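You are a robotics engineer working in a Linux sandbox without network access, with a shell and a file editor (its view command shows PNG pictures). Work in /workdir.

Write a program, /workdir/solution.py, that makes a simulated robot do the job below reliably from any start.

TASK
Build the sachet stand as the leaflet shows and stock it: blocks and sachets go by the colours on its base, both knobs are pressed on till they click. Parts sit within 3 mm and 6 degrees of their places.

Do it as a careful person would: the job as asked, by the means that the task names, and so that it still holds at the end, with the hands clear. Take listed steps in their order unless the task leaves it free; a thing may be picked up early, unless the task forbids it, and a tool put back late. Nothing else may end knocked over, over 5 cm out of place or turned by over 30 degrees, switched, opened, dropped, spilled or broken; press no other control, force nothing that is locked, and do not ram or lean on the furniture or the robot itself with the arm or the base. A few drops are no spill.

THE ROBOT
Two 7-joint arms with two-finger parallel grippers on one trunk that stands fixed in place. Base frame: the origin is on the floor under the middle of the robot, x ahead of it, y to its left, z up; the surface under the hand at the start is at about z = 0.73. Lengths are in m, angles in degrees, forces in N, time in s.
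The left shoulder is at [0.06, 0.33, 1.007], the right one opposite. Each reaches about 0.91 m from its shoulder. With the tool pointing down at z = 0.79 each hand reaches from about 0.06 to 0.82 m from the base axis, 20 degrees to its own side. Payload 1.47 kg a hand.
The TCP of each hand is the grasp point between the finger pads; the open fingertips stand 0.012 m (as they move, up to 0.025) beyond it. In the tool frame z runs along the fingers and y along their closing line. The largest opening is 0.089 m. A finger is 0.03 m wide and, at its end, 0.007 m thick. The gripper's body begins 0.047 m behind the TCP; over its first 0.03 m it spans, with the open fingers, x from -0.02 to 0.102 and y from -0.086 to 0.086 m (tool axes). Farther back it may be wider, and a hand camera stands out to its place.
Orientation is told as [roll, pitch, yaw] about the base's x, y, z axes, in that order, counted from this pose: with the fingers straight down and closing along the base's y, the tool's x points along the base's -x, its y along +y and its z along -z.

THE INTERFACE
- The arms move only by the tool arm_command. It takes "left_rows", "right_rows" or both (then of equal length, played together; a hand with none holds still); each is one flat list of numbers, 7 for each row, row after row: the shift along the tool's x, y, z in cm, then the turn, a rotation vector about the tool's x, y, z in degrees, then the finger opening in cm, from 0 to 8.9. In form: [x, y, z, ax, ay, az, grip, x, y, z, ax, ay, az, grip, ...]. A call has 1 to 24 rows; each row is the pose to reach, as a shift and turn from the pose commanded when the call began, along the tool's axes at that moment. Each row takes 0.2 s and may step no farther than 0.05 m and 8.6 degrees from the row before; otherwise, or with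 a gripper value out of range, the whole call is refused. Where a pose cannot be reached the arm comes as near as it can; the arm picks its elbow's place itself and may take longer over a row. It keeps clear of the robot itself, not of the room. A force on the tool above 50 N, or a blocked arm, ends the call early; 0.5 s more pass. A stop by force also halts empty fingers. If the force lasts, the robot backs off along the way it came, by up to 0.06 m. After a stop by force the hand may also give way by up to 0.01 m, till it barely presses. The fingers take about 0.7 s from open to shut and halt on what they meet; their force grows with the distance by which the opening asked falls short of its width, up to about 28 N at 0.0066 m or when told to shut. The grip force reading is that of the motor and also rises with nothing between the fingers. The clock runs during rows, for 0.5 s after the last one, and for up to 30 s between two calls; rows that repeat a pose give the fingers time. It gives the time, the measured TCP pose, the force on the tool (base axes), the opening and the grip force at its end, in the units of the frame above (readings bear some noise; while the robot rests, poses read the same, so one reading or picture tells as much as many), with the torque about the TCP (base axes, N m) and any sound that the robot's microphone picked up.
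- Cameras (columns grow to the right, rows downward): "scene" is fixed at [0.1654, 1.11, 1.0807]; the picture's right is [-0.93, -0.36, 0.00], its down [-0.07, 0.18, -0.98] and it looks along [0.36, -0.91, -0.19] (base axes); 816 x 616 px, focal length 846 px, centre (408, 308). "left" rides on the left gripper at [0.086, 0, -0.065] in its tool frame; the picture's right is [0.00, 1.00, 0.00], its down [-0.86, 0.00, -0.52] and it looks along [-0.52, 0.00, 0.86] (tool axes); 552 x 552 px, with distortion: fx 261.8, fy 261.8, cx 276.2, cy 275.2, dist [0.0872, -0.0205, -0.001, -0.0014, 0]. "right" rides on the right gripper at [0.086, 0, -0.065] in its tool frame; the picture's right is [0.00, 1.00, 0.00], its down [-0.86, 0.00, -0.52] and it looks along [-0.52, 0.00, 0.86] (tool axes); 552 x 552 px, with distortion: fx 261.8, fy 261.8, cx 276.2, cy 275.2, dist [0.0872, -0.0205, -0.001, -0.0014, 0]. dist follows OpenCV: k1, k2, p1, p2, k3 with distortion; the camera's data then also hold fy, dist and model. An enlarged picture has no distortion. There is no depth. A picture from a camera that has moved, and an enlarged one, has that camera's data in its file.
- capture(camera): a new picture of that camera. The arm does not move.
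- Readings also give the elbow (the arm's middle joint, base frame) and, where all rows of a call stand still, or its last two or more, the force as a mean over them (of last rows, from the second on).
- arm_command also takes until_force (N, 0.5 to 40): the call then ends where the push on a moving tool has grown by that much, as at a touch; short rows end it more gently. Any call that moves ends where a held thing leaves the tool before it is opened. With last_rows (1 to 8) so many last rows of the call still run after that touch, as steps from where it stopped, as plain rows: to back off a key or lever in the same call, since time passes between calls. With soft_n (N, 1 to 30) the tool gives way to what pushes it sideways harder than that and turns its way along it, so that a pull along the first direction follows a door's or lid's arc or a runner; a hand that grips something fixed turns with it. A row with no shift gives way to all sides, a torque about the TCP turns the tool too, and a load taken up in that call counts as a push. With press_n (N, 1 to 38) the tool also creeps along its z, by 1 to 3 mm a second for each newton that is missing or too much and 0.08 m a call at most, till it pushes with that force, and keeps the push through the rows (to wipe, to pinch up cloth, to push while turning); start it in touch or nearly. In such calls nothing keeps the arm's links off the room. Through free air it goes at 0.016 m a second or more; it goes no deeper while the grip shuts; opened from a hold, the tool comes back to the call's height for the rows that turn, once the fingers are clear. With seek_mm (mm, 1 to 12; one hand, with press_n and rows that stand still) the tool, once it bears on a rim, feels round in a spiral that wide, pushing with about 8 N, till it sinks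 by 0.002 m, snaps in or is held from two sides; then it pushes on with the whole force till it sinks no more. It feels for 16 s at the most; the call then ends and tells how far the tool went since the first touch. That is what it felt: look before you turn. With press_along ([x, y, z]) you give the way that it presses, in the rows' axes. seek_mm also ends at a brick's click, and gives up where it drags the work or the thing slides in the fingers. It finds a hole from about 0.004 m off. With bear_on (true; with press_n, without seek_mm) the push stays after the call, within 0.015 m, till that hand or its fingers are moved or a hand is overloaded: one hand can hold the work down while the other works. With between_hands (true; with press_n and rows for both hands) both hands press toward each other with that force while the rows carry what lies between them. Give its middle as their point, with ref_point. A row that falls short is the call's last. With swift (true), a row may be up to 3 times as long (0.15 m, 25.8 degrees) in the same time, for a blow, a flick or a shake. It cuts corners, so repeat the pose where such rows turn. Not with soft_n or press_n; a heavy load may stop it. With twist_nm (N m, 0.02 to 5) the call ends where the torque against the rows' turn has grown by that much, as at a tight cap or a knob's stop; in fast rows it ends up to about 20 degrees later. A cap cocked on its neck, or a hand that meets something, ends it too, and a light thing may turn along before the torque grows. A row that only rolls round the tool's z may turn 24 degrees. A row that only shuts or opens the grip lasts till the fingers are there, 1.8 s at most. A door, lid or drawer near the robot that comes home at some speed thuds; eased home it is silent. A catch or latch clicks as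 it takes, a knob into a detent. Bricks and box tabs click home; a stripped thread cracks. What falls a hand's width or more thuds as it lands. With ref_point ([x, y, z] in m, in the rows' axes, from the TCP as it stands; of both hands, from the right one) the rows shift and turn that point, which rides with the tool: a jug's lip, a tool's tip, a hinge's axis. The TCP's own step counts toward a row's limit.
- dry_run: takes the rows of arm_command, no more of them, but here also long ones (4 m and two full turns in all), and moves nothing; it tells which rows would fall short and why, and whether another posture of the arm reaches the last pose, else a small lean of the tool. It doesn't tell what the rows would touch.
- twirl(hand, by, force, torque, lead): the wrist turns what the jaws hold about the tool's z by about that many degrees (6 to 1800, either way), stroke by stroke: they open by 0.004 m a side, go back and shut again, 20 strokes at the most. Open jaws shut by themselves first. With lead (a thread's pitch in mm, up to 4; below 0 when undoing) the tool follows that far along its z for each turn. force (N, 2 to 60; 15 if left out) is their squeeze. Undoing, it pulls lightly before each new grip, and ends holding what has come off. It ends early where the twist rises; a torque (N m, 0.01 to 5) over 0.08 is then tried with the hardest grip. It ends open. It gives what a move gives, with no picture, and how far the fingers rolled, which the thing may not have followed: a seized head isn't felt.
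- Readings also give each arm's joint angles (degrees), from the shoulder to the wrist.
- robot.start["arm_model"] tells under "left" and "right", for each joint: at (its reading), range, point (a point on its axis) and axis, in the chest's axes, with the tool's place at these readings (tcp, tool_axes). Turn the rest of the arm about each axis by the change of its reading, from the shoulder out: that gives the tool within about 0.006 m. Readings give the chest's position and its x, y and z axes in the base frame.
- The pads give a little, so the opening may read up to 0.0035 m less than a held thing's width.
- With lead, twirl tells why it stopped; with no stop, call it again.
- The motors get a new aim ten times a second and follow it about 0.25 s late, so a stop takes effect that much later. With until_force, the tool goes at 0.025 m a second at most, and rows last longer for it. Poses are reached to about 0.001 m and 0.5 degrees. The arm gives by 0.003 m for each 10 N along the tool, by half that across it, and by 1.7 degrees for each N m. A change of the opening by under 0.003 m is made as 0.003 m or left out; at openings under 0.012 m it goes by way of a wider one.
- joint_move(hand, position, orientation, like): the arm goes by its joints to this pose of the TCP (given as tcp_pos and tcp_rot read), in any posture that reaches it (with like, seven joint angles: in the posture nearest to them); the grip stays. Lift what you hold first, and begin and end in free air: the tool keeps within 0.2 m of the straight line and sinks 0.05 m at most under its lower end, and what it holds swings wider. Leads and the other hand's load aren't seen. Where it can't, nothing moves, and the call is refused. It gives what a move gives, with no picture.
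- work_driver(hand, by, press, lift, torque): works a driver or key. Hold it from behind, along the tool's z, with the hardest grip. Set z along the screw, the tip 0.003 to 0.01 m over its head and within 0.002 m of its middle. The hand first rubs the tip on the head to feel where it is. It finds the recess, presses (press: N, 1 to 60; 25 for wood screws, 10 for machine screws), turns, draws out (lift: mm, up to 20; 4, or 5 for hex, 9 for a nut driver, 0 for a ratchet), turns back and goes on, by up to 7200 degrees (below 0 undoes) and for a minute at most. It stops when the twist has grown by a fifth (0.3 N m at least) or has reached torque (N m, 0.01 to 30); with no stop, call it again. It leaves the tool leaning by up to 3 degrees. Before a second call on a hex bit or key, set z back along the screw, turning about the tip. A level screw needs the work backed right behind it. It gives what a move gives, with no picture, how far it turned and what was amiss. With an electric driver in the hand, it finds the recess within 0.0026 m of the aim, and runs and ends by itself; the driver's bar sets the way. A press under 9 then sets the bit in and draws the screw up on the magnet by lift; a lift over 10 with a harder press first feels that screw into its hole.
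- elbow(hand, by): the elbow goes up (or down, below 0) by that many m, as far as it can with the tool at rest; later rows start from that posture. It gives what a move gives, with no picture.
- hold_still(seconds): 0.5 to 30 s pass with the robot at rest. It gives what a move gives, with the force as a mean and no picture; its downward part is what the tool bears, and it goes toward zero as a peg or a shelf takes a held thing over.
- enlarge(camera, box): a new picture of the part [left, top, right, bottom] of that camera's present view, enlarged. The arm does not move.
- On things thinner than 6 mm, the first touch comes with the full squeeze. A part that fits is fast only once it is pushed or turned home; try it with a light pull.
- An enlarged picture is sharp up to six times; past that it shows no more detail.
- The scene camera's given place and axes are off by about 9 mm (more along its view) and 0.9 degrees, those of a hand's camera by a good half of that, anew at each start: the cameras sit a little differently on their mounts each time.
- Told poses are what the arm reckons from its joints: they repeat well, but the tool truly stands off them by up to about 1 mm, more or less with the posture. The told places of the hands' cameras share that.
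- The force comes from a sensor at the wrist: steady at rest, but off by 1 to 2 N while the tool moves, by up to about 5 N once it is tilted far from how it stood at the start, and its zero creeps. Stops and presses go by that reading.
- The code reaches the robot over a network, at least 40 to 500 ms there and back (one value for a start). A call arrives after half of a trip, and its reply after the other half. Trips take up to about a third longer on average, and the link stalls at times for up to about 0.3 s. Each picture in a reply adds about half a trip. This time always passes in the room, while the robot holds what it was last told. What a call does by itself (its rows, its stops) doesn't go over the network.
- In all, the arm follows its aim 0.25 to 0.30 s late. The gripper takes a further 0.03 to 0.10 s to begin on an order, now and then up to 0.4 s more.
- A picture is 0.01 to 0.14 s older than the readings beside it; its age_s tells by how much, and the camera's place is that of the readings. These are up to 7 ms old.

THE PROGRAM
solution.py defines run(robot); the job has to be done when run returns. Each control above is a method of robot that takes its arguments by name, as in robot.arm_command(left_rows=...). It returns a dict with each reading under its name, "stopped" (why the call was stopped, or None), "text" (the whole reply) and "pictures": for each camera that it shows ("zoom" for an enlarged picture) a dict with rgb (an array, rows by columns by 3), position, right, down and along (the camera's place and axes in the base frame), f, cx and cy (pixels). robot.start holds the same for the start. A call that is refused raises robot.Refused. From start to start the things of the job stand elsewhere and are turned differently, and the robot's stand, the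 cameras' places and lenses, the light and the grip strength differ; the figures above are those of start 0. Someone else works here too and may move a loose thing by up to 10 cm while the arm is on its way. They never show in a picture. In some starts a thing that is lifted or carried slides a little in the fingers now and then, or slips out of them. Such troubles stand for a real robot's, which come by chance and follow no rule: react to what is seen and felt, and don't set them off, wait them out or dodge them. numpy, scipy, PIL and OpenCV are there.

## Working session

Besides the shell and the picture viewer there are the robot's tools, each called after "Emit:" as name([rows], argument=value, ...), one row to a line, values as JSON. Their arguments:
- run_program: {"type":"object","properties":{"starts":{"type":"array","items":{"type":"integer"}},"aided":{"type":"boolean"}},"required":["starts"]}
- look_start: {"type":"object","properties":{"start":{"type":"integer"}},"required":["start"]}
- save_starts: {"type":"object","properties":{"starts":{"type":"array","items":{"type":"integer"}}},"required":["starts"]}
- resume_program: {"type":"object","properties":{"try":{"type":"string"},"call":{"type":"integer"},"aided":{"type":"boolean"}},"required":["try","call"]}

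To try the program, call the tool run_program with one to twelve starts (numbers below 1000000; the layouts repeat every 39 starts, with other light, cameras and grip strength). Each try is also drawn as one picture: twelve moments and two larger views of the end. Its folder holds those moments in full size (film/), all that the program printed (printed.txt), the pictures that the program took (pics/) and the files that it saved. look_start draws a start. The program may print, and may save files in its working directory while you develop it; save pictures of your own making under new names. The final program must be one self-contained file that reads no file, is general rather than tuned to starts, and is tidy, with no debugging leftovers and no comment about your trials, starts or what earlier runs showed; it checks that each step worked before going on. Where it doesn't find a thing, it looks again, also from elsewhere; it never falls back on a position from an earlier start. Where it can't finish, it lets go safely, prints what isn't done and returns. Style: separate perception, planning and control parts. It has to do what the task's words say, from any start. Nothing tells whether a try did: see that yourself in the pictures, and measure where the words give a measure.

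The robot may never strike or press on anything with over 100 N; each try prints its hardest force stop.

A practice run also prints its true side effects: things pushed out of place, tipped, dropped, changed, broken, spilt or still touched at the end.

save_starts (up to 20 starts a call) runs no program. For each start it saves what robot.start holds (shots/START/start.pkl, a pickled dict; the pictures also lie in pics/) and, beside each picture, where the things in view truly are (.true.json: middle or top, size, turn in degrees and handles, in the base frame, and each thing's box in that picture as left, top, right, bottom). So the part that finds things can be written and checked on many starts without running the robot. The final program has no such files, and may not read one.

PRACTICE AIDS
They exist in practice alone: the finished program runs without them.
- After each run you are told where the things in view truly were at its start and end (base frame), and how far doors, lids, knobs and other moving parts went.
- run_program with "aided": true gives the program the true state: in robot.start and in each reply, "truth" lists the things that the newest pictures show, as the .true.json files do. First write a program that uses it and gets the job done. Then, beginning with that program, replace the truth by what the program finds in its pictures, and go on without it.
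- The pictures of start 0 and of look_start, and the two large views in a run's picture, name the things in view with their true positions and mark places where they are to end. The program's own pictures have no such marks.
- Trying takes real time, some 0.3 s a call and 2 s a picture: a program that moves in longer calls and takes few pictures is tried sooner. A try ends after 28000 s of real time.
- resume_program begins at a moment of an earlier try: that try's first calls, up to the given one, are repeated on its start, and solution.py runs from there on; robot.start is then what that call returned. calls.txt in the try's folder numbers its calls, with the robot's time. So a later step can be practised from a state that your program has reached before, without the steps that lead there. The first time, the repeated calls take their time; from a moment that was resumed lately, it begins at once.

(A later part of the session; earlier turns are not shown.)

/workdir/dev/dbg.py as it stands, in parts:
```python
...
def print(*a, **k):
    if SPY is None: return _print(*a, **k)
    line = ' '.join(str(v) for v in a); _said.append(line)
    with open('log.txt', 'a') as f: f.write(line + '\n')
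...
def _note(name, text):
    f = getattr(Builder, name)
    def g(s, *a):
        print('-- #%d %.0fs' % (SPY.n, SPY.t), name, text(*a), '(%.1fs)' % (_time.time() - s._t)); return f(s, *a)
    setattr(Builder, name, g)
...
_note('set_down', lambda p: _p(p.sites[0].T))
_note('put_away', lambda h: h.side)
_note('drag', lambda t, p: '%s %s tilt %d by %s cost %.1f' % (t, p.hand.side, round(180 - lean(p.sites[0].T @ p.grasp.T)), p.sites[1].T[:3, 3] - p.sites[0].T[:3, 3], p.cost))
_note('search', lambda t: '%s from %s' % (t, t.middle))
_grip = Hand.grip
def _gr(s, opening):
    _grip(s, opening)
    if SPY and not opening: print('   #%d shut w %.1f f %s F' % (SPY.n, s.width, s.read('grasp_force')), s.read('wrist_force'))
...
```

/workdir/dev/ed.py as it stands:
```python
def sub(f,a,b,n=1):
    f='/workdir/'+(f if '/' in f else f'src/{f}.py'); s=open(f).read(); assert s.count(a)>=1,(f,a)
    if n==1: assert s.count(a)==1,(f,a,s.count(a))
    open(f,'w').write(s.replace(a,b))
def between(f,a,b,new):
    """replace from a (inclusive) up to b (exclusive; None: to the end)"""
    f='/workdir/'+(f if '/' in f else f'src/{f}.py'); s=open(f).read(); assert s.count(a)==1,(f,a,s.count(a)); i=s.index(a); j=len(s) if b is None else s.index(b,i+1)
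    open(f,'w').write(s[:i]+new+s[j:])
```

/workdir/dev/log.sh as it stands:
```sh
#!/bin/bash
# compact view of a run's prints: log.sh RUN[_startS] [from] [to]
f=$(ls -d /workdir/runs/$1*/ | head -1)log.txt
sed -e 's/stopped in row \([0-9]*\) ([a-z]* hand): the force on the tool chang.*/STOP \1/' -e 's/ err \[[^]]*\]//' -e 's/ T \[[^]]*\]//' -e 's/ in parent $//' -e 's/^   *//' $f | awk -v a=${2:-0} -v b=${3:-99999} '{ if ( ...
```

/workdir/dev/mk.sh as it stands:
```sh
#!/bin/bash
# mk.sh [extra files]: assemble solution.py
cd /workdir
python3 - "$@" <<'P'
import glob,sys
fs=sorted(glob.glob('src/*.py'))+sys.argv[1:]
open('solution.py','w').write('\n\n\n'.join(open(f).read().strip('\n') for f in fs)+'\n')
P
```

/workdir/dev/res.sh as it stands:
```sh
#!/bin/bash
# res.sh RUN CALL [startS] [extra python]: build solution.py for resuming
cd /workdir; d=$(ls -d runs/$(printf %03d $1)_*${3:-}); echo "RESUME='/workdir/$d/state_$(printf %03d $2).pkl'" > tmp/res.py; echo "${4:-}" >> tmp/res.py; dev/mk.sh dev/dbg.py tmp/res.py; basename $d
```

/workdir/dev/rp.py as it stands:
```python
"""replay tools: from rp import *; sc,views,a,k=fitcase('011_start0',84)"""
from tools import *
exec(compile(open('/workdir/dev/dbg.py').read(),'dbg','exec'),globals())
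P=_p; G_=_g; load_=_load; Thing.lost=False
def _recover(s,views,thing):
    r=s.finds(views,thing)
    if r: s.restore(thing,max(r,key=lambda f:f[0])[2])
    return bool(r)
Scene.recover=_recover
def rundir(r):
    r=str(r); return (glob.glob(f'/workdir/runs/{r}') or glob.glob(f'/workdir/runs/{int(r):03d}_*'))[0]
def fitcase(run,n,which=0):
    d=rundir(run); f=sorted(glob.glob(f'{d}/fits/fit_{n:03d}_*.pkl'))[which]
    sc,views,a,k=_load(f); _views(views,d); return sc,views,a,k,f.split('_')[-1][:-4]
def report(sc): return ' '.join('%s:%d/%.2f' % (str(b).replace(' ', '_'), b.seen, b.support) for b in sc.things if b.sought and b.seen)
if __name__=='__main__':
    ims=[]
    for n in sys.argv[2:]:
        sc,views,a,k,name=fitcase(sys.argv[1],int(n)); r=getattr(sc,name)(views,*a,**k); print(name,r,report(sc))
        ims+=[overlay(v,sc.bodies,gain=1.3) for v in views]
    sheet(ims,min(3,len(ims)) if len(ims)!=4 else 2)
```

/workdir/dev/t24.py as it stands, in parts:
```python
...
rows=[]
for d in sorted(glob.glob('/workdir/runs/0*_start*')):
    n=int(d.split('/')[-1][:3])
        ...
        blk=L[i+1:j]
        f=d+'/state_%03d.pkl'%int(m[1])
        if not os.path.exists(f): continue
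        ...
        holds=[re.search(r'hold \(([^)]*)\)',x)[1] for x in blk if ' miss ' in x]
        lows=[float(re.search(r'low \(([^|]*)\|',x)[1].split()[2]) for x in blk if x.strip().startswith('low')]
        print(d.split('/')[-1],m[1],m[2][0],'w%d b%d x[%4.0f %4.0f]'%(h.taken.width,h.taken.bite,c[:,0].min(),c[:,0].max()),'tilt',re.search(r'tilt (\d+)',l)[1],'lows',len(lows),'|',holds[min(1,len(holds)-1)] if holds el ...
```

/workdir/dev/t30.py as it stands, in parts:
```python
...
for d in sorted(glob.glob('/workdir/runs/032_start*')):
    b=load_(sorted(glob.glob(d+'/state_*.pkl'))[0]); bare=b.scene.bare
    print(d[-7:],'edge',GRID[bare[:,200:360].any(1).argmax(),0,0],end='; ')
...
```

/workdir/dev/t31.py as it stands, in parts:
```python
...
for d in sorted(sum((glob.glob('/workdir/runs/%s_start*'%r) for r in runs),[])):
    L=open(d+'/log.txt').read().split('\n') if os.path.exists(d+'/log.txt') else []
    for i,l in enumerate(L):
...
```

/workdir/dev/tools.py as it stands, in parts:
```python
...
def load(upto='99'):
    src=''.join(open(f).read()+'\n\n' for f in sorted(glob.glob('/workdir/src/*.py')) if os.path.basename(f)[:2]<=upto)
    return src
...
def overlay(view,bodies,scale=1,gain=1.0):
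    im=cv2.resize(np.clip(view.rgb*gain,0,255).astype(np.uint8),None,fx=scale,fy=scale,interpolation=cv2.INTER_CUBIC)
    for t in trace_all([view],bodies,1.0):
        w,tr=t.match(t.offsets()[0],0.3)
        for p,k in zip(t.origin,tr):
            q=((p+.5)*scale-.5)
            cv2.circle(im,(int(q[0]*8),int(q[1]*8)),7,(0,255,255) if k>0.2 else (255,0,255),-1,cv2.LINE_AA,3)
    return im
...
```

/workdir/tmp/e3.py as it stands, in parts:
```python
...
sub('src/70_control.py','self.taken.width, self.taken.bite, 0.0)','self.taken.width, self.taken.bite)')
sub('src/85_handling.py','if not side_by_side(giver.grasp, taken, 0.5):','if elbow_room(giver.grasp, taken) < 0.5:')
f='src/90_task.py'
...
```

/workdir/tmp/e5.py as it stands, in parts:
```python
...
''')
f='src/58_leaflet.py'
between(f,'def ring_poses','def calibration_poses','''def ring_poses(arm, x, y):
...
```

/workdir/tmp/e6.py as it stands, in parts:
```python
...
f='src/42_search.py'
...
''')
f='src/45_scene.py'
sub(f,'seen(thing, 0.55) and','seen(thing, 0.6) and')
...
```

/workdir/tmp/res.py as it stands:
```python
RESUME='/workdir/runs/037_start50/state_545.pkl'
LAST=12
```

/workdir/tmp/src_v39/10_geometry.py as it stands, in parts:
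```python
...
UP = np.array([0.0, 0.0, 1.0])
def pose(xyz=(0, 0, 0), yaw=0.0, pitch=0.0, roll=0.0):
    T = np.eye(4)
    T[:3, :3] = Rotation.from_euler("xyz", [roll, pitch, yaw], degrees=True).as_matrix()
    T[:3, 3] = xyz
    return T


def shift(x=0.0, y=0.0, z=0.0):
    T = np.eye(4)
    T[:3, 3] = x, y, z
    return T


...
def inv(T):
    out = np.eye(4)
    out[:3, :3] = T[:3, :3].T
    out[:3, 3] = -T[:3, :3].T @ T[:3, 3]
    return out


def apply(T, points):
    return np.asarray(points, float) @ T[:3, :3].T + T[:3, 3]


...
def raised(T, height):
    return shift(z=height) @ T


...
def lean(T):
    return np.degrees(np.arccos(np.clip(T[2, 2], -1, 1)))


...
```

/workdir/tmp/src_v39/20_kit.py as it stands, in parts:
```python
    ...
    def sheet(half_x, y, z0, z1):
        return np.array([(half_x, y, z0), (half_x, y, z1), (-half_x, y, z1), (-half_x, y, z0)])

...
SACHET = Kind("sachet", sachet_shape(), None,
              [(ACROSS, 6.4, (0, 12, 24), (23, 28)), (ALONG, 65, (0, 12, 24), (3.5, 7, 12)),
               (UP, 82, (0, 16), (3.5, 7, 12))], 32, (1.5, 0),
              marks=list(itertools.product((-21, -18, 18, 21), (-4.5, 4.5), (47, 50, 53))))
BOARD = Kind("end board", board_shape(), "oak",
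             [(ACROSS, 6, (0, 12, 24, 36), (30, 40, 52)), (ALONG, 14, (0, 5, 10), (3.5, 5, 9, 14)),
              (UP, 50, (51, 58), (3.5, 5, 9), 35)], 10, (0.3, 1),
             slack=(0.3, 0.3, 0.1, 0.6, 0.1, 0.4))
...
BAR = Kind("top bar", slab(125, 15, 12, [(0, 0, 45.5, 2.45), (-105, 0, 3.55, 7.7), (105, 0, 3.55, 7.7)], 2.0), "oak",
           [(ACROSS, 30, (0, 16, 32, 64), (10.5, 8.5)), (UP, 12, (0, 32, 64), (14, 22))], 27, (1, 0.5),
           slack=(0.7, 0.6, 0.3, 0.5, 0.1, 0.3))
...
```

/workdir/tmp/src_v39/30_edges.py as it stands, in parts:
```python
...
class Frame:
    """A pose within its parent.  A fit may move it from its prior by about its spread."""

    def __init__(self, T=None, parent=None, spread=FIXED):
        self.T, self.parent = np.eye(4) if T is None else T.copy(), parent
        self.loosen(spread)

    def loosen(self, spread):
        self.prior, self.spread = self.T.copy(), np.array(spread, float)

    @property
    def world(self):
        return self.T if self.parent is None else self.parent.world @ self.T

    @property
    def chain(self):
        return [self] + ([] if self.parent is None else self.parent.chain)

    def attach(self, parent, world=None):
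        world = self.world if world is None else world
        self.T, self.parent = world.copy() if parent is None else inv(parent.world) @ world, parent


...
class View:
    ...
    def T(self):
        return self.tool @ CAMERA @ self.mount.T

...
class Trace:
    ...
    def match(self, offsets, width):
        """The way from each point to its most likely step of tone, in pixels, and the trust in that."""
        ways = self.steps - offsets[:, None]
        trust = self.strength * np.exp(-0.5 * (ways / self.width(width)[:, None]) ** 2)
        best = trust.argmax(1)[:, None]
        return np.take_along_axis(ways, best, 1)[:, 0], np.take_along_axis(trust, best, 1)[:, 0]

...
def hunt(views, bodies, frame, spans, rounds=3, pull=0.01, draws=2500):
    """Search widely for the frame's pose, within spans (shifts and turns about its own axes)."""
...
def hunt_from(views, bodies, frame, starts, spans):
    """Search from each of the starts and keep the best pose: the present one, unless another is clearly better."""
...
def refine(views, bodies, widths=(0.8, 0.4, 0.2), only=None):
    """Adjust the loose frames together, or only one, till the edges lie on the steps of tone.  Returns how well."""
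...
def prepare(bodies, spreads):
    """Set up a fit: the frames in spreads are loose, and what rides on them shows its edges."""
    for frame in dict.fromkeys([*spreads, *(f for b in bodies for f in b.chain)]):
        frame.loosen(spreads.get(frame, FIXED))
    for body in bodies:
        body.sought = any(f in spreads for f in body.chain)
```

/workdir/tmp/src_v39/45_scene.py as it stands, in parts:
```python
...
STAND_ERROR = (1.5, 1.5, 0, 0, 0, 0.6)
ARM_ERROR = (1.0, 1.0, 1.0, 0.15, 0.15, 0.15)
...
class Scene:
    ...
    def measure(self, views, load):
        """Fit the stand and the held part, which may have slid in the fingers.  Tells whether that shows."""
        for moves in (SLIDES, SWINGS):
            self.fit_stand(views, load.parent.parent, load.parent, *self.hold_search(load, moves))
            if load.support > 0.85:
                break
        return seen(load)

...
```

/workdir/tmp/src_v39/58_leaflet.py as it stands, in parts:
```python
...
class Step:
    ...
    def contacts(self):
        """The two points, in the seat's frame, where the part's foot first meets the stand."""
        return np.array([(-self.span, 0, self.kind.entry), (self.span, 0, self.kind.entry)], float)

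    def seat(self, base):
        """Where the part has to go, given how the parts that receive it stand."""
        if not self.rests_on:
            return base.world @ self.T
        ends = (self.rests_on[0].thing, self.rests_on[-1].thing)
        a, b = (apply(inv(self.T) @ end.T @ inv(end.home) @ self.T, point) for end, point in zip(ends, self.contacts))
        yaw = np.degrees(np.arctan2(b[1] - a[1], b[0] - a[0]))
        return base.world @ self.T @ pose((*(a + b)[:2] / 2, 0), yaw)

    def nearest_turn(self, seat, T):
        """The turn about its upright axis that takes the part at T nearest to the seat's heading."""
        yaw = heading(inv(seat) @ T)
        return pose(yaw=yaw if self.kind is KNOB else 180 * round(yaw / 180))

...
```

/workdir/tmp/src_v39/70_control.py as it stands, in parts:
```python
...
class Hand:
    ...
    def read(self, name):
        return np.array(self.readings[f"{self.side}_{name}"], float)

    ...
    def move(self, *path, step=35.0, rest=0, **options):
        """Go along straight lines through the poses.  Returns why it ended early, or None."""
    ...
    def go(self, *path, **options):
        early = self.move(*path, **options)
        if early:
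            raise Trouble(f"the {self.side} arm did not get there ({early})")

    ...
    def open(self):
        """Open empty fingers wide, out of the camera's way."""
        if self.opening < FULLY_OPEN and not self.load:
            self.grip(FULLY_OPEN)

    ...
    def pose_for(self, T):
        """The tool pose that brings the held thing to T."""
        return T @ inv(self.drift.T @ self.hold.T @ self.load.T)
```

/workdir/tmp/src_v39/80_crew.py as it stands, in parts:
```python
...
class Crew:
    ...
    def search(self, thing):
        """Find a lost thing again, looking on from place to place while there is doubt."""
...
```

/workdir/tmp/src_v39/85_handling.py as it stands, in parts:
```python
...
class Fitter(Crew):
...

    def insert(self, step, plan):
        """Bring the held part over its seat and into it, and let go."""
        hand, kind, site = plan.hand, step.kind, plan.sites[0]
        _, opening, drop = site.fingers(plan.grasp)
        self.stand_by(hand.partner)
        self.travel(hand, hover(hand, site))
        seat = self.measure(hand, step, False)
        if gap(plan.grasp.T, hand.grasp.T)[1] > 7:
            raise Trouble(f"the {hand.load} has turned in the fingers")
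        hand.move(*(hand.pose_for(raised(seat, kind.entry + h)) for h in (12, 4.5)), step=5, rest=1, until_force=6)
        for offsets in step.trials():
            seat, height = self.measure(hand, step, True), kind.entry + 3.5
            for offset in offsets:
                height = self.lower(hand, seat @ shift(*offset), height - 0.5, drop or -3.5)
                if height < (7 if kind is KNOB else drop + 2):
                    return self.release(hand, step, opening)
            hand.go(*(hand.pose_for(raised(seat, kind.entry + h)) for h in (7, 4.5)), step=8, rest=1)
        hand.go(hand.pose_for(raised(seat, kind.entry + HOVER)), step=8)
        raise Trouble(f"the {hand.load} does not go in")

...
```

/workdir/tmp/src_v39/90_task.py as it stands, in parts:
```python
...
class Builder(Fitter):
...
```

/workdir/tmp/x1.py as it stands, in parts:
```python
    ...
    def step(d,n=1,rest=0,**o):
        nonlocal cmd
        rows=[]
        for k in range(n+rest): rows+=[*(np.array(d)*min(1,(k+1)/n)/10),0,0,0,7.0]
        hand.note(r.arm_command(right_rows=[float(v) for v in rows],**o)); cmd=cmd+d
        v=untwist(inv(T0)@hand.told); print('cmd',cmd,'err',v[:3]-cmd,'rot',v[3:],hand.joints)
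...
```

```bash
cd /workdir; cat > dev/t35.py <<'E'
from rp import *
import re
for d in sorted(glob.glob('/workdir/runs/0*_start*')):
    n=int(d.split('/')[-1][:3])
    if n<int(sys.argv[1]) or not os.path.exists(d+'/log.txt'): continue
    L=open(d+'/log.txt').read().split('\n')
    if 'fitted: top bar' not in L: continue
    j=L.index('fitted: top bar'); i=max([k for k,l in enumerate(L[:j]) if l.startswith('fitted')] or [0])
    blk=L[i:j]; lows=[l for l in blk if l.strip().startswith('low')]
    ms=[int(m[1]) for l in blk if (m:=re.match(r'\s*fit_(\d+)_measure',l))]
    if len(ms)<3 and len(lows)<3 and len(sys.argv)>2: continue
    # state after the top bar is done
    st=sorted(int(f[-7:-4]) for f in glob.glob(d+'/state_*.pkl')); s=[x for x in st if x>ms[-1]]
    if not s: continue
    try: b=load_(d+'/state_%03d.pkl'%s[0])
    except Exception as e: continue
    B=[s.thing for s in b.steps if s.kind is BOARD]
    tops=[apply(t.T,[0,0,162]) for t in B]; feet=[apply(t.T,[0,0,0]) for t in B]
    print(d.split('/')[-1],'lows',len(lows),'tops',np.round([tops[0][0],tops[1][0]],1),'span %.1f'%(tops[1][0]-tops[0][0]),'y',np.round([tops[0][1],tops[1][1]],1), [re.search(r'low \(([^|]*)',l)[1] for l in lows[-1:]])
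E
./py dev/t35.py 29
```

```text
029_start14 lows 2 tops [-105.   104.5] span 209.6 y [-0.  -0.1] ['-0.2 -1.0 0.7 ']
029_start15 lows 1 tops [-105.1  105.4] span 210.5 y [0.3 0.1] ['-0.0 -0.7 0.6 ']
029_start16 lows 1 tops [-104.8  104.7] span 209.4 y [ 0.3 -0. ] ['0.5 -0.5 0.7 ']
029_start17 lows 1 tops [-104.9  104.9] span 209.8 y [ 0.2 -0.1] ['0.5 -0.2 0.7 ']
029_start18 lows 1 tops [-105.6  105. ] span 210.6 y [0.  0.2] ['0.5 -0.0 0.5 ']
029_start19 lows 1 tops [-105.2  105. ] span 210.1 y [0.3 0.4] ['1.1 -0.1 0.7 ']
029_start20 lows 1 tops [-105.6  104. ] span 209.6 y [-0.2 -0. ] ['-0.2 -0.6 1.1 ']
029_start21 lows 1 tops [-105.5  105.3] span 210.8 y [0.5 0.2] ['-0.8 0.3 0.2 ']
029_start22 lows 1 tops [-105.4  105.4] span 210.8 y [0.7 0.5] ['1.0 0.1 0.5 ']
029_start23 lows 1 tops [-105.5  104.7] span 210.1 y [0.2 0.3] ['-0.9 -0.4 0.6 ']
029_start24 lows 1 tops [-105.1  105.1] span 210.2 y [-0.3  0.2] ['0.1 0.6 0.3 ']
029_start25 lows 1 tops [-105.1  105.7] span 210.8 y [ 0.6 -0.1] ['-0.1 -0.3 0.6 ']
031_start26 lows 1 tops [-105.1  103.9] span 209.0 y [0.5 0.1] ['-0.0 -0.7 -0.0 ']
031_start27 lows 1 tops [-104.8  105.1] span 209.9 y [0.1 0.5] ['-0.1 -0.5 0.7 ']
031_start28 lows 1 tops [-105.3  105.1] span 210.4 y [0.6 0.5] ['1.1 -0.5 0.5 ']
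031_start29 lows 1 tops [-105.6  105.4] span 211.0 y [ 0.8 -0.2] ['1.0 -0.2 -0.5 ']
031_start30 lows 1 tops [-105.2  105.7] span 211.0 y [0.2 0. ] ['-0.1 -1.3 0.3 ']
031_start31 lows 1 tops [-105.2  104.8] span 210.0 y [0.7 0.2] ['1.1 -0.0 0.8 ']
031_start32 lows 1 tops [-104.4  105.1] span 209.5 y [0.6 0.1] ['0.6 -0.7 0.6 ']
031_start33 lows 4 tops [-105.5  104.4] span 209.9 y [ 0.1 -0.3] ['-1.1 -0.5 -1.1 ']
031_start34 lows 1 tops [-104.8  104.9] span 209.7 y [0.4 0.5] ['1.2 -0.2 0.5 ']
031_start35 lows 1 tops [-105.4  105.5] span 210.9 y [0.3 0.2] ['-0.2 -0.5 0.8 ']
031_start36 lows 12 tops [-105.5  104.5] span 210.0 y [0.1 0.2] ['-0.6 -0.7 0.4 ']
031_start37 lows 1 tops [-104.8  104.9] span 209.7 y [0.4 0.6] ['-0.2 -0.8 0.1 ']
032_start38 lows 1 tops [-105.1  105.2] span 210.3 y [0.5 0.8] ['0.1 0.1 0.7 ']
032_start39 lows 1 tops [-105.   104.7] span 209.8 y [0.5 0.3] ['-0.7 -0.2 0.5 ']
032_start40 lows 1 tops [-105.4  105.4] span 210.8 y [0.4 0. ] ['0.4 -0.3 0.1 ']
032_start41 lows 1 tops [-105.1  105. ] span 210.1 y [0.5 0.5] ['0.5 -0.4 0.3 ']
032_start42 lows 1 tops [-104.3  105.4] span 209.7 y [-0.2  0.1] ['0.8 -0.6 0.8 ']
032_start43 lows 1 tops [-105.2  105.6] span 210.9 y [0.5 0.3] ['1.1 -0.4 1.0 ']
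032_start44 lows 1 tops [-105.4  104.8] span 210.3 y [0.7 0.7] ['-0.3 0.5 0.7 ']
032_start45 lows 1 tops [-105.9  104.9] span 210.8 y [-0.1  0.4] ['-0.7 -0.5 0.6 ']
032_start46 lows 1 tops [-105.   104.6] span 209.7 y [0.5 0.7] ['-0.4 -0.1 0.4 ']
032_start49 lows 1 tops [-105.9  104.6] span 210.6 y [0.5 0.5] ['0.7 -0.5 0.8 ']
032_start50 lows 1 tops [-105.2  105.1] span 210.3 y [ 0.5 -0. ] ['-0.3 -0.2 0.5 ']
039_start47 lows 1 tops [-105.5  104.6] span 210.1 y [0.1 0.2] ['-0.3 -0.2 0.0 ']
039_start48 lows 1 tops [-105.  105.] span 210.0 y [0.6 0.2] ['-0.1 -0.4 1.2 ']
039_start51 lows 1 tops [-105.5  105. ] span 210.6 y [0.7 0.3] ['0.2 -0.4 0.6 ']
039_start53 lows 1 tops [-105.5  104. ] span 209.5 y [0.2 0. ] ['-0.7 -0.1 1.1 ']
039_start54 lows 1 tops [-105.   105.3] span 210.3 y [0.3 0.3] ['-0.1 0.0 0.5 ']
039_start55 lows 1 tops [-104.4  104.7] span 209.1 y [0.1 0.5] ['1.0 -0.4 1.1 ']
039_start56 lows 1 tops [-104.7  105.1] span 209.8 y [0.3 0.5] ['0.7 -0.2 1.1 ']
039_start57 lows 1 tops [-105.7  104.9] span 210.6 y [ 0.4 -0. ] ['-1.5 -0.3 0.2 ']
039_start58 lows 1 tops [-105.   105.2] span 210.2 y [0.6 0.5] ['0.3 -0.4 0.4 ']
039_start59 lows 1 tops [-105.3  103.9] span 209.2 y [-0.2 -0.3] ['-0.3 -0.3 0.1 ']
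039_start60 lows 2 tops [-104.7  105.5] span 210.3 y [ 0.4 -0. ] ['1.1 -0.6 0.9 ']
039_start61 lows 21 tops [-104.9  104.9] span 209.8 y [0.7 0.1] ['0.2 -0.2 0.6 ']
```

```bash
cd /workdir; cat > dev/t36.py <<'E'
from rp import *
import re
def spans(run):
    d=rundir(run); L=open(d+'/log.txt').read().split('\n')
    j=L.index('fitted: top bar'); i=max([k for k,l in enumerate(L[:j]) if l.startswith('fitted')] or [0])
    ms=[int(m[1]) for l in L[i:j] if (m:=re.match(r'\s*fit_(\d+)_measure',l))]
    for n in ms[1:]:
        sc,views,a,k,name=fitcase(run,n); sc.measure(views,*a)
        B=sorted([t for t in sc.things if t.kind is BOARD],key=lambda t:t.T[0,3]); tops=[apply(t.T,[0,0,162]) for t in B]
        print(run,n,np.round(tops,1).tolist(),'span %.1f'%(tops[1][0]-tops[0][0]),[P(t.T) for t in B])
    return sc,views
for r in sys.argv[1:]: sc,views=spans(r)
sc,views,a,k,name=fitcase('039_start61',395); sc.measure(views,*a)
sheet([overlay(v,sc.bodies,gain=1.3) for v in views],3)
E
./py dev/t36.py 031_start36 031_start33 039_start61 039_start60
```

```text
031_start36 357 [[-105.8, 0.5, 168.0], [104.4, 0.3, 168.0]] span 210.2 ['(-105.1 0.4 6.0 | 0.2 -0.2 -90.1)', '(104.9 0.5 6.0 | 0.2 -0.1 -90.1)']
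031_start36 394 [[-111.7, 0.2, 167.9], [105.0, 0.3, 168.0]] span 216.7 ['(-104.9 0.4 6.0 | 1.9 -1.9 -90.2)', '(105.2 0.3 6.0 | 0.1 -0.1 -89.9)']
031_start36 401 [[-111.9, 0.2, 167.8], [105.0, 0.3, 168.0]] span 216.9 ['(-104.8 0.4 6.0 | 2.0 -1.9 -90.1)', '(105.1 0.3 6.0 | 0.0 -0.0 -89.8)']
031_start36 418 [[-105.2, 0.2, 168.0], [104.8, 0.1, 168.0]] span 210.0 ['(-105.2 0.2 6.0 | 0.0 0.0 -90.0)', '(105.1 0.2 6.0 | 0.1 -0.1 -89.7)']
031_start33 404 [[-105.2, -0.0, 168.0], [105.6, 0.1, 168.0]] span 210.9 ['(-105.2 0.1 6.0 | 0.0 0.0 -90.3)', '(105.3 0.2 6.0 | -0.1 0.1 -90.1)']
039_start61 395 [[-105.3, -0.3, 168.0], [100.1, 0.3, 168.0]] span 205.4 ['(-104.8 -0.4 6.0 | 0.2 -0.2 -90.6)', '(105.1 0.3 6.0 | 1.4 -1.4 -90.0)']
039_start61 412 [[-107.3, -0.1, 168.0], [98.5, 0.4, 167.9]] span 205.9 ['(-105.2 0.1 6.0 | 0.6 -0.6 -90.1)', '(105.2 0.1 6.0 | 1.8 -1.9 -89.7)']
039_start61 429 [[-105.7, -0.0, 168.0], [104.9, 0.1, 168.0]] span 210.5 ['(-105.3 0.2 6.0 | 0.2 -0.1 -90.1)', '(105.0 0.2 6.0 | 0.1 -0.0 -89.9)']
039_start60 401 [[-105.2, 0.3, 168.0], [105.2, -0.2, 168.0]] span 210.4 ['(-105.2 0.4 6.0 | 0.0 0.0 -90.1)', '(105.3 -0.2 6.0 | 0.0 -0.0 -90.0)']
```

View /workdir/tmp/m.png

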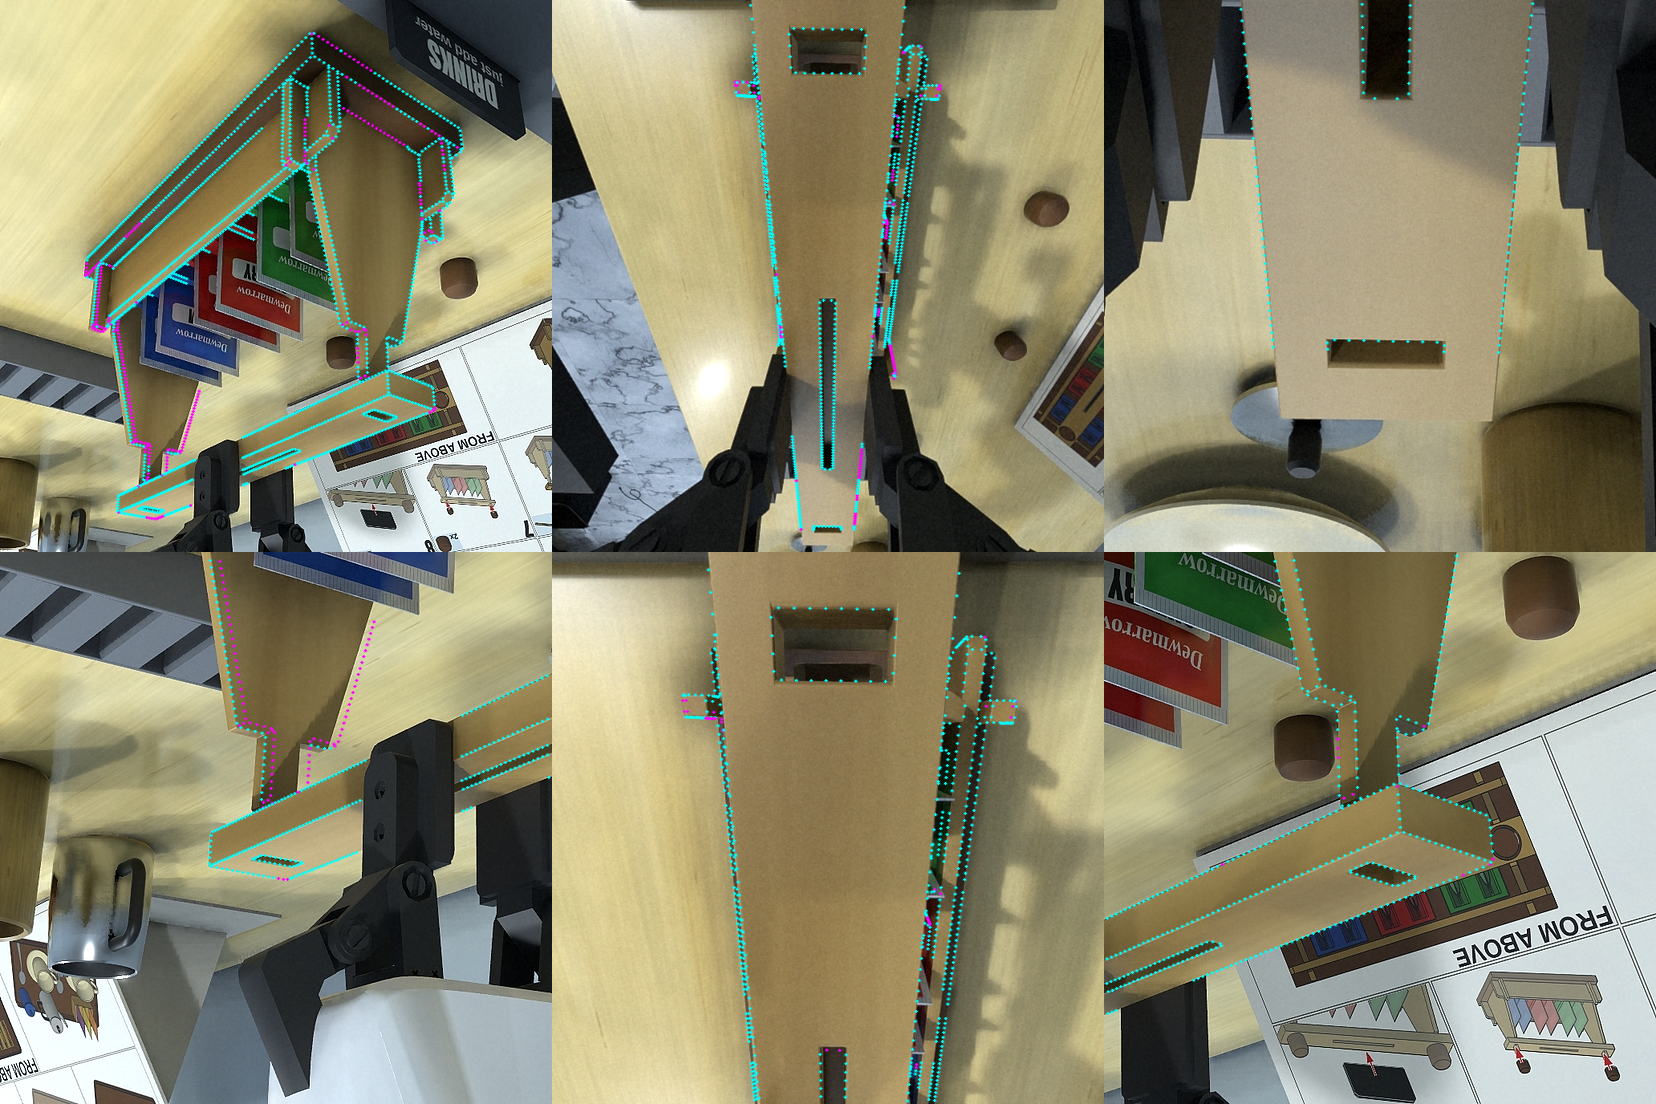

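```bash
cd /workdir; cat > dev/t37.py <<'E'
from rp import *
import re
def staged(when):
    def fit_stand(self, views, drift, mover, spread, starts, spans):
        base, bodies = self.base, self.bodies
        frame = [t for t in self.things if t.parent is base and t.kind is not SACHET and t is not mover]
        for thing in frame: thing.T = thing.home.copy()
        prepare(bodies, {base: STAND_ERROR, mover: spread})
        for view in views:
            view.drift.prior, view.drift.spread = np.eye(4), np.array(ARM_ERROR)
        for thing in self.things:
            thing.sought = thing is base or thing in frame
        def loosen(k):
            if k==when:
                for t in frame: t.loosen(t.kind.slack)
        steady = [v for v in views if v.drift is not drift]
        hunt(steady, bodies, base, (4, 4, 0, 0, 0, 1), 2, pull=0.03)
        refine(steady, bodies, (0.8, 0.4))
        hunt([v for v in views if v not in steady], bodies, drift, (4.5, 4.5, 2, 0, 0, 0), 2, pull=0.15)
        loosen(0)
        refine(views, bodies, (0.6, 0.3))
        for thing in self.things:
            thing.sought |= mover in thing.chain
        hunt_from(views, bodies, mover, starts, spans)
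        loosen(1)
        refine(views, bodies, (0.4, 0.2))
    return fit_stand
V={'old':Scene.fit_stand,'a':staged(0),'b':staged(1)}
for run in sys.argv[1:]:
    d=rundir(run); L=open(d+'/log.txt').read().split('\n')
    j=L.index('fitted: top bar'); i=[k for k,l in enumerate(L[:j]) if l.startswith('fitted')][-2]
    ms=[int(m[1]) for l in L[i:j] if (m:=re.match(r'\s*fit_(\d+)_measure',l))]
    for n in ms[:2]+ms[-2:] if len(ms)<6 else ms:
        out=[]
        for key,f in V.items():
            Scene.fit_stand=f
            sc,views,a,k,name=fitcase(run,n); sc.measure(views,*a); th=a[0]
            B=sorted([t for t in sc.things if t.kind is BOARD],key=lambda t:t.T[0,3]); tops=[apply(t.T,[0,0,162]) for t in B]
            rel=inv(sc.base.world)@th.world; m=apply(rel,[0,0,0])
            out.append('%s tops %5.1f %4.1f sup %.2f part %5.1f %5.1f'%(key,tops[0][0]+105,tops[1][0]-105,sum(t.matched for t in B)/sum(t.seen for t in B),m[0]-(tops[0][0]+tops[1][0])/2*(th.kind is BAR),m[1]))
        print(run[-7:],n,th.kind.name[:4],' | '.join(out),flush=True)
E
(./py dev/t37.py 031_start36 039_start61 031_start26 > tmp/o1.txt & ./py dev/t37.py 031_start33 039_start60 039_start55 039_start59 029_start20 > tmp/o2.txt; wait); cat tmp/o1.txt tmp/o2.txt
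```

```text
start36 322 side old tops   0.0 -0.4 sup 0.88 part  -0.7 -40.9 | a tops   0.0 -0.4 sup 0.88 part  -0.7 -40.9 | b tops   0.1 -0.3 sup 0.88 part  -0.6 -40.9
start36 328 side old tops   0.1 -0.1 sup 0.91 part   0.4 -42.0 | a tops   0.1 -0.1 sup 0.91 part   0.4 -42.0 | b tops   0.1  0.1 sup 0.92 part   0.5 -42.0
start36 350 top  old tops  -0.9 -0.8 sup 0.85 part   1.2  -0.4 | a tops  -0.8 -0.8 sup 0.85 part   1.1  -0.5 | b tops  -0.9 -0.7 sup 0.85 part   1.2  -0.4
start36 357 top  old tops  -0.8 -0.6 sup 0.86 part  -0.2   1.1 | a tops  -0.9 -0.6 sup 0.86 part  -0.2   1.1 | b tops  -0.9 -0.6 sup 0.86 part  -0.2   1.0
start36 394 top  old tops  -6.7 -0.0 sup 0.88 part  -2.2   0.9 | a tops  -0.6 -0.1 sup 0.62 part  -5.8   1.2 | b tops  -0.1  0.0 sup 0.63 part  -6.0   1.2
start36 401 top  old tops  -6.9  0.0 sup 0.86 part   0.5   0.2 | a tops  -0.1 -0.1 sup 0.57 part  -3.0   0.2 | b tops   0.1  0.0 sup 0.56 part  -3.1   0.2
start36 418 top  old tops  -0.2 -0.2 sup 0.86 part  -2.9   0.9 | a tops  -0.2 -0.2 sup 0.86 part  -2.9   0.9 | b tops  -0.2 -0.2 sup 0.86 part  -2.9   0.9
start61 335 side old tops   0.0 -0.3 sup 0.86 part  -0.1 -42.2 | a tops   0.0 -0.2 sup 0.86 part  -0.1 -42.2 | b tops   0.1 -0.2 sup 0.86 part   0.1 -42.4
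start61 342 side old tops   0.2 -0.1 sup 0.89 part  -0.2 -42.3 | a tops   0.2 -0.1 sup 0.89 part  -0.2 -42.3 | b tops   0.2 -0.0 sup 0.89 part  -0.2 -42.3
start61 388 top  old tops  -0.0 -4.8 sup 0.61 part   3.2   0.4 | a tops  -5.0 -4.9 sup 0.86 part   5.5   0.2 | b tops   1.2 -2.4 sup 0.39 part   1.3   0.4
start61 395 top  old tops  -0.3 -4.9 sup 0.65 part   0.7   0.3 | a tops  -5.3 -5.0 sup 0.86 part   3.2   0.2 | b tops  -4.3 -4.0 sup 0.85 part   3.8   0.5
start61 412 top  old tops  -2.3 -6.5 sup 0.62 part   1.2  -1.0 | a tops  -2.8 -0.1 sup 0.86 part  -2.1  -0.8 | b tops  -2.8 -0.0 sup 0.85 part  -1.9  -0.7
start61 429 top  old tops  -0.7 -0.1 sup 0.89 part  -5.1   1.3 | a tops  -0.6 -0.1 sup 0.89 part  -5.2   1.3 | b tops  -0.7 -0.1 sup 0.89 part  -5.5   1.1
start26 351 side old tops   0.3  0.5 sup 0.82 part   0.8 -41.6 | a tops   0.3  0.5 sup 0.82 part   0.8 -41.6 | b tops   0.3  0.5 sup 0.82 part   0.8 -41.6
start26 358 side old tops   0.6  0.7 sup 0.87 part  -0.2 -41.6 | a tops   0.6  0.7 sup 0.87 part  -0.2 -41.6 | b tops   0.6  0.7 sup 0.88 part  -0.2 -41.5
start26 376 top  old tops  -0.2 -0.5 sup 0.81 part   0.2  -1.5 | a tops  -0.1 -0.5 sup 0.80 part   0.2  -1.5 | b tops  -0.1 -0.5 sup 0.81 part   0.2  -1.6
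start26 383 top  old tops  -0.1 -0.7 sup 0.83 part   0.3  -0.0 | a tops  -0.1 -0.7 sup 0.82 part   0.3  -0.0 | b tops  -0.1 -0.7 sup 0.82 part   0.3  -0.1
start33 349 side old tops  -0.2 -0.0 sup 0.90 part  -1.2 -41.6 | a tops  -0.2  0.0 sup 0.90 part  -1.1 -41.7 | b tops  -0.2 -0.1 sup 0.90 part  -1.4 -41.5
start33 355 side old tops   0.1  0.3 sup 0.92 part  -0.9 -41.7 | a tops   0.1  0.3 sup 0.92 part  -0.9 -41.7 | b tops   0.1  0.4 sup 0.92 part  -1.0 -41.7
start33 397 top  old tops  -0.1  0.4 sup 0.87 part   0.2  -1.0 | a tops  -0.1  0.4 sup 0.87 part   0.2  -1.0 | b tops  -0.1  0.4 sup 0.87 part   0.2  -1.0
start33 404 top  old tops  -0.2  0.6 sup 0.86 part  -0.9   0.1 | a tops  -0.2  0.6 sup 0.86 part  -0.9   0.1 | b tops  -0.2  0.6 sup 0.86 part  -0.9   0.1
start60 366 side old tops   0.2  0.2 sup 0.88 part  -1.0 -43.0 | a tops   0.2  0.2 sup 0.88 part  -1.0 -43.0 | b tops   0.2  0.3 sup 0.88 part  -0.9 -43.0
start60 372 side old tops   0.3 -0.0 sup 0.92 part   0.2 -42.3 | a tops   0.3 -0.0 sup 0.92 part   0.2 -42.2 | b tops   0.4  0.1 sup 0.92 part   0.1 -42.2
start60 394 top  old tops   0.1  0.4 sup 0.87 part   1.2  -0.5 | a tops   0.1  0.4 sup 0.87 part   1.2  -0.5 | b tops   0.1  0.3 sup 0.87 part   1.1  -0.6
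start60 401 top  old tops  -0.2  0.2 sup 0.88 part  -0.0  -0.7 | a tops  -0.2  0.2 sup 0.88 part  -0.0  -0.7 | b tops  -0.1  0.2 sup 0.88 part  -0.1  -0.8
start55 334 side old tops  -0.1  0.2 sup 0.85 part  -0.2 -42.8 | a tops  -0.1  0.2 sup 0.85 part  -0.2 -42.8 | b tops  -0.1  0.2 sup 0.85 part  -0.2 -42.8
start55 341 side old tops  -0.0  0.1 sup 0.86 part  -0.2 -41.1 | a tops  -0.0  0.1 sup 0.86 part  -0.2 -41.1 | b tops  -0.0  0.0 sup 0.87 part  -0.2 -41.1
start55 363 top  old tops  -0.7 -0.4 sup 0.82 part   1.5   0.7 | a tops  -0.7 -0.4 sup 0.82 part   1.5   0.7 | b tops  -0.7 -0.4 sup 0.82 part   1.4   0.6
start55 370 top  old tops  -0.4 -0.4 sup 0.83 part   0.5   0.6 | a tops  -0.4 -0.4 sup 0.83 part   0.5   0.6 | b tops  -0.4 -0.4 sup 0.83 part   0.5   0.6
start59 317 side old tops  -0.1  0.7 sup 0.89 part   1.8 -41.7 | a tops  -0.1  0.7 sup 0.89 part   1.8 -41.7 | b tops  -0.1  0.7 sup 0.89 part   1.8 -41.7
start59 324 side old tops  -0.4  0.4 sup 0.91 part   0.3 -41.8 | a tops  -0.4  0.4 sup 0.91 part   0.3 -41.8 | b tops  -0.4  0.4 sup 0.91 part   0.3 -41.8
start59 342 top  old tops  -0.3  0.7 sup 0.82 part   0.1  -0.6 | a tops  -0.3  0.7 sup 0.82 part   0.2  -0.6 | b tops  -0.3  0.7 sup 0.82 part   0.2  -0.6
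start59 349 top  old tops  -0.2  0.3 sup 0.81 part   0.4  -0.5 | a tops  -0.2  0.3 sup 0.81 part   0.4  -0.5 | b tops  -0.2  0.3 sup 0.81 part   0.4  -0.5
start20 317 side old tops  -0.3  0.7 sup 0.79 part  -1.1 -40.8 | a tops  -0.3  0.7 sup 0.79 part  -1.1 -40.8 | b tops  -0.3  0.6 sup 0.79 part  -1.0 -40.8
start20 324 side old tops  -0.4  0.1 sup 0.80 part   0.5 -41.4 | a tops  -0.4  0.2 sup 0.80 part   0.5 -41.4 | b tops  -0.4  0.2 sup 0.80 part   0.5 -41.4
start20 344 top  old tops  -0.2  0.4 sup 0.76 part   0.6   0.4 | a tops  -0.2  0.4 sup 0.76 part   0.6   0.4 | b tops  -0.2  0.4 sup 0.76 part   0.6   0.4
start20 351 top  old tops  -0.0 -0.5 sup 0.78 part  -0.1   0.1 | a tops  -0.0 -0.5 sup 0.78 part  -0.1   0.2 | b tops  -0.1 -0.5 sup 0.78 part  -0.2   0.2
```

```bash
cd /workdir; cat > tmp/e.py <<'E'
import sys; sys.path.insert(0,'dev')
from ed import *
sub('45_scene','''        refine(steady, bodies, (0.8, 0.4))
        hunt([v for v''','''        refine(steady, bodies, (0.8, 0.4))
        for board in (t for t in frame if t.kind is BOARD):
            hunt(steady, bodies, board, (0, 0, 0, 3, 0, 0), 2, pull=0.05, draws=300)
        hunt([v for v''')
sub('58_leaflet','''    def seat(self, base):
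        """Where the part has to go, given how the parts that receive it stand."""
        if not self.rests_on:
            return base.world @ self.T
        ends = (self.rests_on[0].thing, self.rests_on[-1].thing)
        a, b = (apply(inv(self.T) @ end.T @ inv(end.home) @ self.T, point) for end, point in zip(ends, self.contacts))
''','''    @property
    def shifted_contacts(self):
        """Where these points are, given how the parts that receive it stand."""
        ends = (self.rests_on[0].thing, self.rests_on[-1].thing)
        return [apply(inv(self.T) @ end.T @ inv(end.home) @ self.T, point) for end, point in zip(ends, self.contacts)]

    def seat(self, base):
        """Where the part has to go."""
        if not self.rests_on:
            return base.world @ self.T
        a, b = self.shifted_contacts
''')
sub('85_handling','''    def insert(self, step, plan):''','''    def right_boards(self, hand, step):
        """Draw each end board that leans upright, by its tenon in a slot of the held bar.  Tells whether one did lean."""
        home = self.scene.base.world @ step.T
        turn = step.nearest_turn(home, hand.load.world)
        leaning = [(due, tenon) for due, tenon in zip(step.contacts, step.shifted_contacts) if abs(tenon[0] - due[0]) > 2]
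        for due, tenon in leaning:
            tipped = pose(pitch=np.copysign(3, due[0])) @ shift(-due[0]) @ turn
            way = [home @ shift(*(point + up * UP)) @ tipped for point, up in ((tenon, 4), (tenon, -5), (due, -5))]
            hand.move(*map(hand.pose_for, way), step=1.5, rest=1, until_force=4)
            hand.go(raised(hand.aim, 9), hand.pose_for(raised(home @ turn, BAR.entry + 4.5)), step=4, rest=1)
        return bool(leaning)

    def insert(self, step, plan):''')
sub('85_handling','''            seat, height = self.measure(hand, step, True), kind.entry + 3.5
''','''            seat, height = self.measure(hand, step, True), kind.entry + 3.5
            if kind is BAR and self.right_boards(hand, step):
                seat = self.measure(hand, step, True)
''')
sub('dev/dbg.py',"_note('put_away', lambda h: h.side)\n","""_note('put_away', lambda h: h.side)
_rb = Builder.right_boards
def _rbs(s, hand, step):
    print('      tenons', np.array(step.shifted_contacts)[:, 0] - step.contacts[:, 0]); return _rb(s, hand, step)
Builder.right_boards = _rbs
""")
E
python3 tmp/e.py; sed -i "s/^V=.*/V={'h':Scene.fit_stand}/" dev/t37.py; (./py dev/t37.py 031_start36 039_start61 031_start26 > tmp/o1.txt & ./py dev/t37.py 031_start33 039_start60 039_start55 039_start59 029_start20 > tmp/o2.txt; wait); cat tmp/o1.txt tmp/o2.txt | paste - - | column -t | cut -c1-200; grep -h "inspect" -A1 runs/03[129]*/log.txt runs/029*/log.txt | grep "in parent" | awk '{for(i=1;i<=NF;i++) if($i=="parent"){x=$(i+1); z=$(i+3); gsub(/\(/,"",x); if (z>140 && z<146 && x<20 && x>-20) print x}}' | sort -n | sed -n '1,4p;$p' | tr '\n' ' '
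```

```text
0.0 0.0 0.1 0.1 1.0 bash: column: command not found
```

```bash
cd /workdir; cat tmp/o1.txt tmp/o2.txt | paste - - | cut -c1-200; python3 - <<'E'
import glob,re
v=[]
for d in sorted(glob.glob('/workdir/runs/0[23]*_start*')):
    try: L=open(d+'/log.txt').read().split('\n')
    except: continue
    for k,l in enumerate(L):
        if l=='fitted: sign':
            m=re.search(r'in parent \((\S+) (\S+) (\S+)',L[k-1])
            if m: v.append((float(m[1]),float(m[2]),d[-11:]))
v.sort(); print(len(v),v[:4],v[-4:])
E
```

```text
start36 322 side h tops   0.0 -0.4 sup 0.88 part  -0.7 -40.9	start36 328 side h tops   0.1 -0.1 sup 0.91 part   0.4 -42.0
start36 350 top  h tops  -0.9 -0.8 sup 0.85 part   1.1  -0.5	start36 357 top  h tops  -0.8 -0.6 sup 0.86 part  -0.2   1.1
start36 394 top  h tops  -6.7 -0.0 sup 0.88 part  -2.2   0.9	start36 401 top  h tops  -6.9  0.0 sup 0.86 part   0.5   0.2
start36 418 top  h tops  -0.2 -0.2 sup 0.86 part  -2.9   0.9	start61 335 side h tops   0.0 -0.3 sup 0.86 part  -0.1 -42.2
start61 342 side h tops   0.2 -0.1 sup 0.89 part  -0.2 -42.3	start61 388 top  h tops  -5.0 -4.9 sup 0.86 part   5.5   0.2
start61 395 top  h tops  -5.3 -5.0 sup 0.86 part   3.2   0.2	start61 412 top  h tops  -2.8 -0.1 sup 0.86 part  -2.1  -0.8
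start61 429 top  h tops  -0.6 -0.1 sup 0.89 part  -5.2   1.3	start26 351 side h tops   0.2  0.5 sup 0.82 part   0.8 -41.6
start26 358 side h tops   0.6  0.7 sup 0.87 part  -0.2 -41.6	start26 376 top  h tops  -0.2 -0.5 sup 0.81 part   0.2  -1.5
start26 383 top  h tops  -0.1 -0.7 sup 0.83 part   0.3  -0.0	start33 349 side h tops  -0.2 -0.0 sup 0.90 part  -1.2 -41.6
start33 355 side h tops   0.1  0.3 sup 0.92 part  -0.9 -41.7	start33 397 top  h tops  -0.1  0.4 sup 0.87 part   0.2  -1.0
start33 404 top  h tops  -0.2  0.6 sup 0.86 part  -0.9   0.1	start60 366 side h tops   0.2  0.2 sup 0.88 part  -1.0 -43.0
start60 372 side h tops   0.3 -0.0 sup 0.92 part   0.2 -42.3	start60 394 top  h tops   0.1  0.4 sup 0.87 part   1.2  -0.5
start60 401 top  h tops  -0.2  0.2 sup 0.88 part  -0.0  -0.7	start55 334 side h tops  -0.1  0.2 sup 0.85 part  -0.2 -42.8
start55 341 side h tops  -0.0  0.1 sup 0.86 part  -0.2 -41.1	start55 363 top  h tops  -0.7 -0.4 sup 0.82 part   1.4   0.6
start55 370 top  h tops  -0.4 -0.4 sup 0.83 part   0.5   0.6	start59 317 side h tops  -0.1  0.7 sup 0.89 part   1.8 -41.7
start59 324 side h tops  -0.4  0.4 sup 0.91 part   0.3 -41.8	start59 342 top  h tops  -0.3  0.7 sup 0.82 part   0.1  -0.6
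start59 349 top  h tops  -0.2  0.3 sup 0.81 part   0.4  -0.5	start20 317 side h tops  -0.3  0.7 sup 0.79 part  -1.1 -40.8
start20 324 side h tops  -0.4  0.1 sup 0.80 part   0.5 -41.4	start20 344 top  h tops  -0.2  0.4 sup 0.76 part   0.6   0.4
start20 351 top  h tops  -0.0 -0.5 sup 0.78 part  -0.1   0.1	
54 [(-1.6, 1.0, '039_start53'), (-1.4, 0.7, '031_start31'), (-1.3, -0.0, '034_start41'), (-1.3, 0.5, '031_start33')] [(1.0, 0.3, '/020_start2'), (1.0, 0.9, '032_start43'), (1.3, 0.6, '/020_start1'), (1.7, 1.3, '030_start25')]
```

```bash
cd /workdir; ls runs/031_start36/state_3[5-9]*; dev/log.sh 031_start36 350 395 | grep -vE "^(fit_|at |miss)" | cut -c1-140 | head -30; dev/res.sh 39 382 start61 "LAST=13"
```

```text
runs/031_start36/state_363.pkl
runs/031_start36/state_381.pkl
runs/031_start36/state_390.pkl
#351 573s r [511.8 -89.5 929.7] F [-0.5, -0.5, -0.9] w 0.03  
#358 587s r [512.3 -88.6 897.5] F [-0.3, -0.5, 3.1] w 0.03  
low (0.2 0.1 -0.8 | -0.2 0.8 -0.2)
the top bar does not sit right
-- #363 590s search top bar from [513.7  -88.35 899.15] (0.0s)
== #381 608s top bar left tilt 26 w30 bite 10 at (-2 0 27) z(0.09 -0.00 -1.00) open 48 cost 2.5 sites 2 (0.2s)
#388 637s l [ 516.8 -127.9  893.9] F [-0.1, 0.5, 0.6] w 0.0477  
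#389 shut w 30.0 f 28.1 F [0.1 0.1 0.9]
#390 641s l [ 517.3 -126.6  924.3] F [-0.2, 0.2, 0.0] w 0.03  
-- #390 641s insert left tilt 5 open/drop (42, 0) cost 0.5 (0.0s)
#395 648s l [511.9 -85.8 933.1] F [0.1, 0.0, 0.1] w 0.03  
039_start61
```

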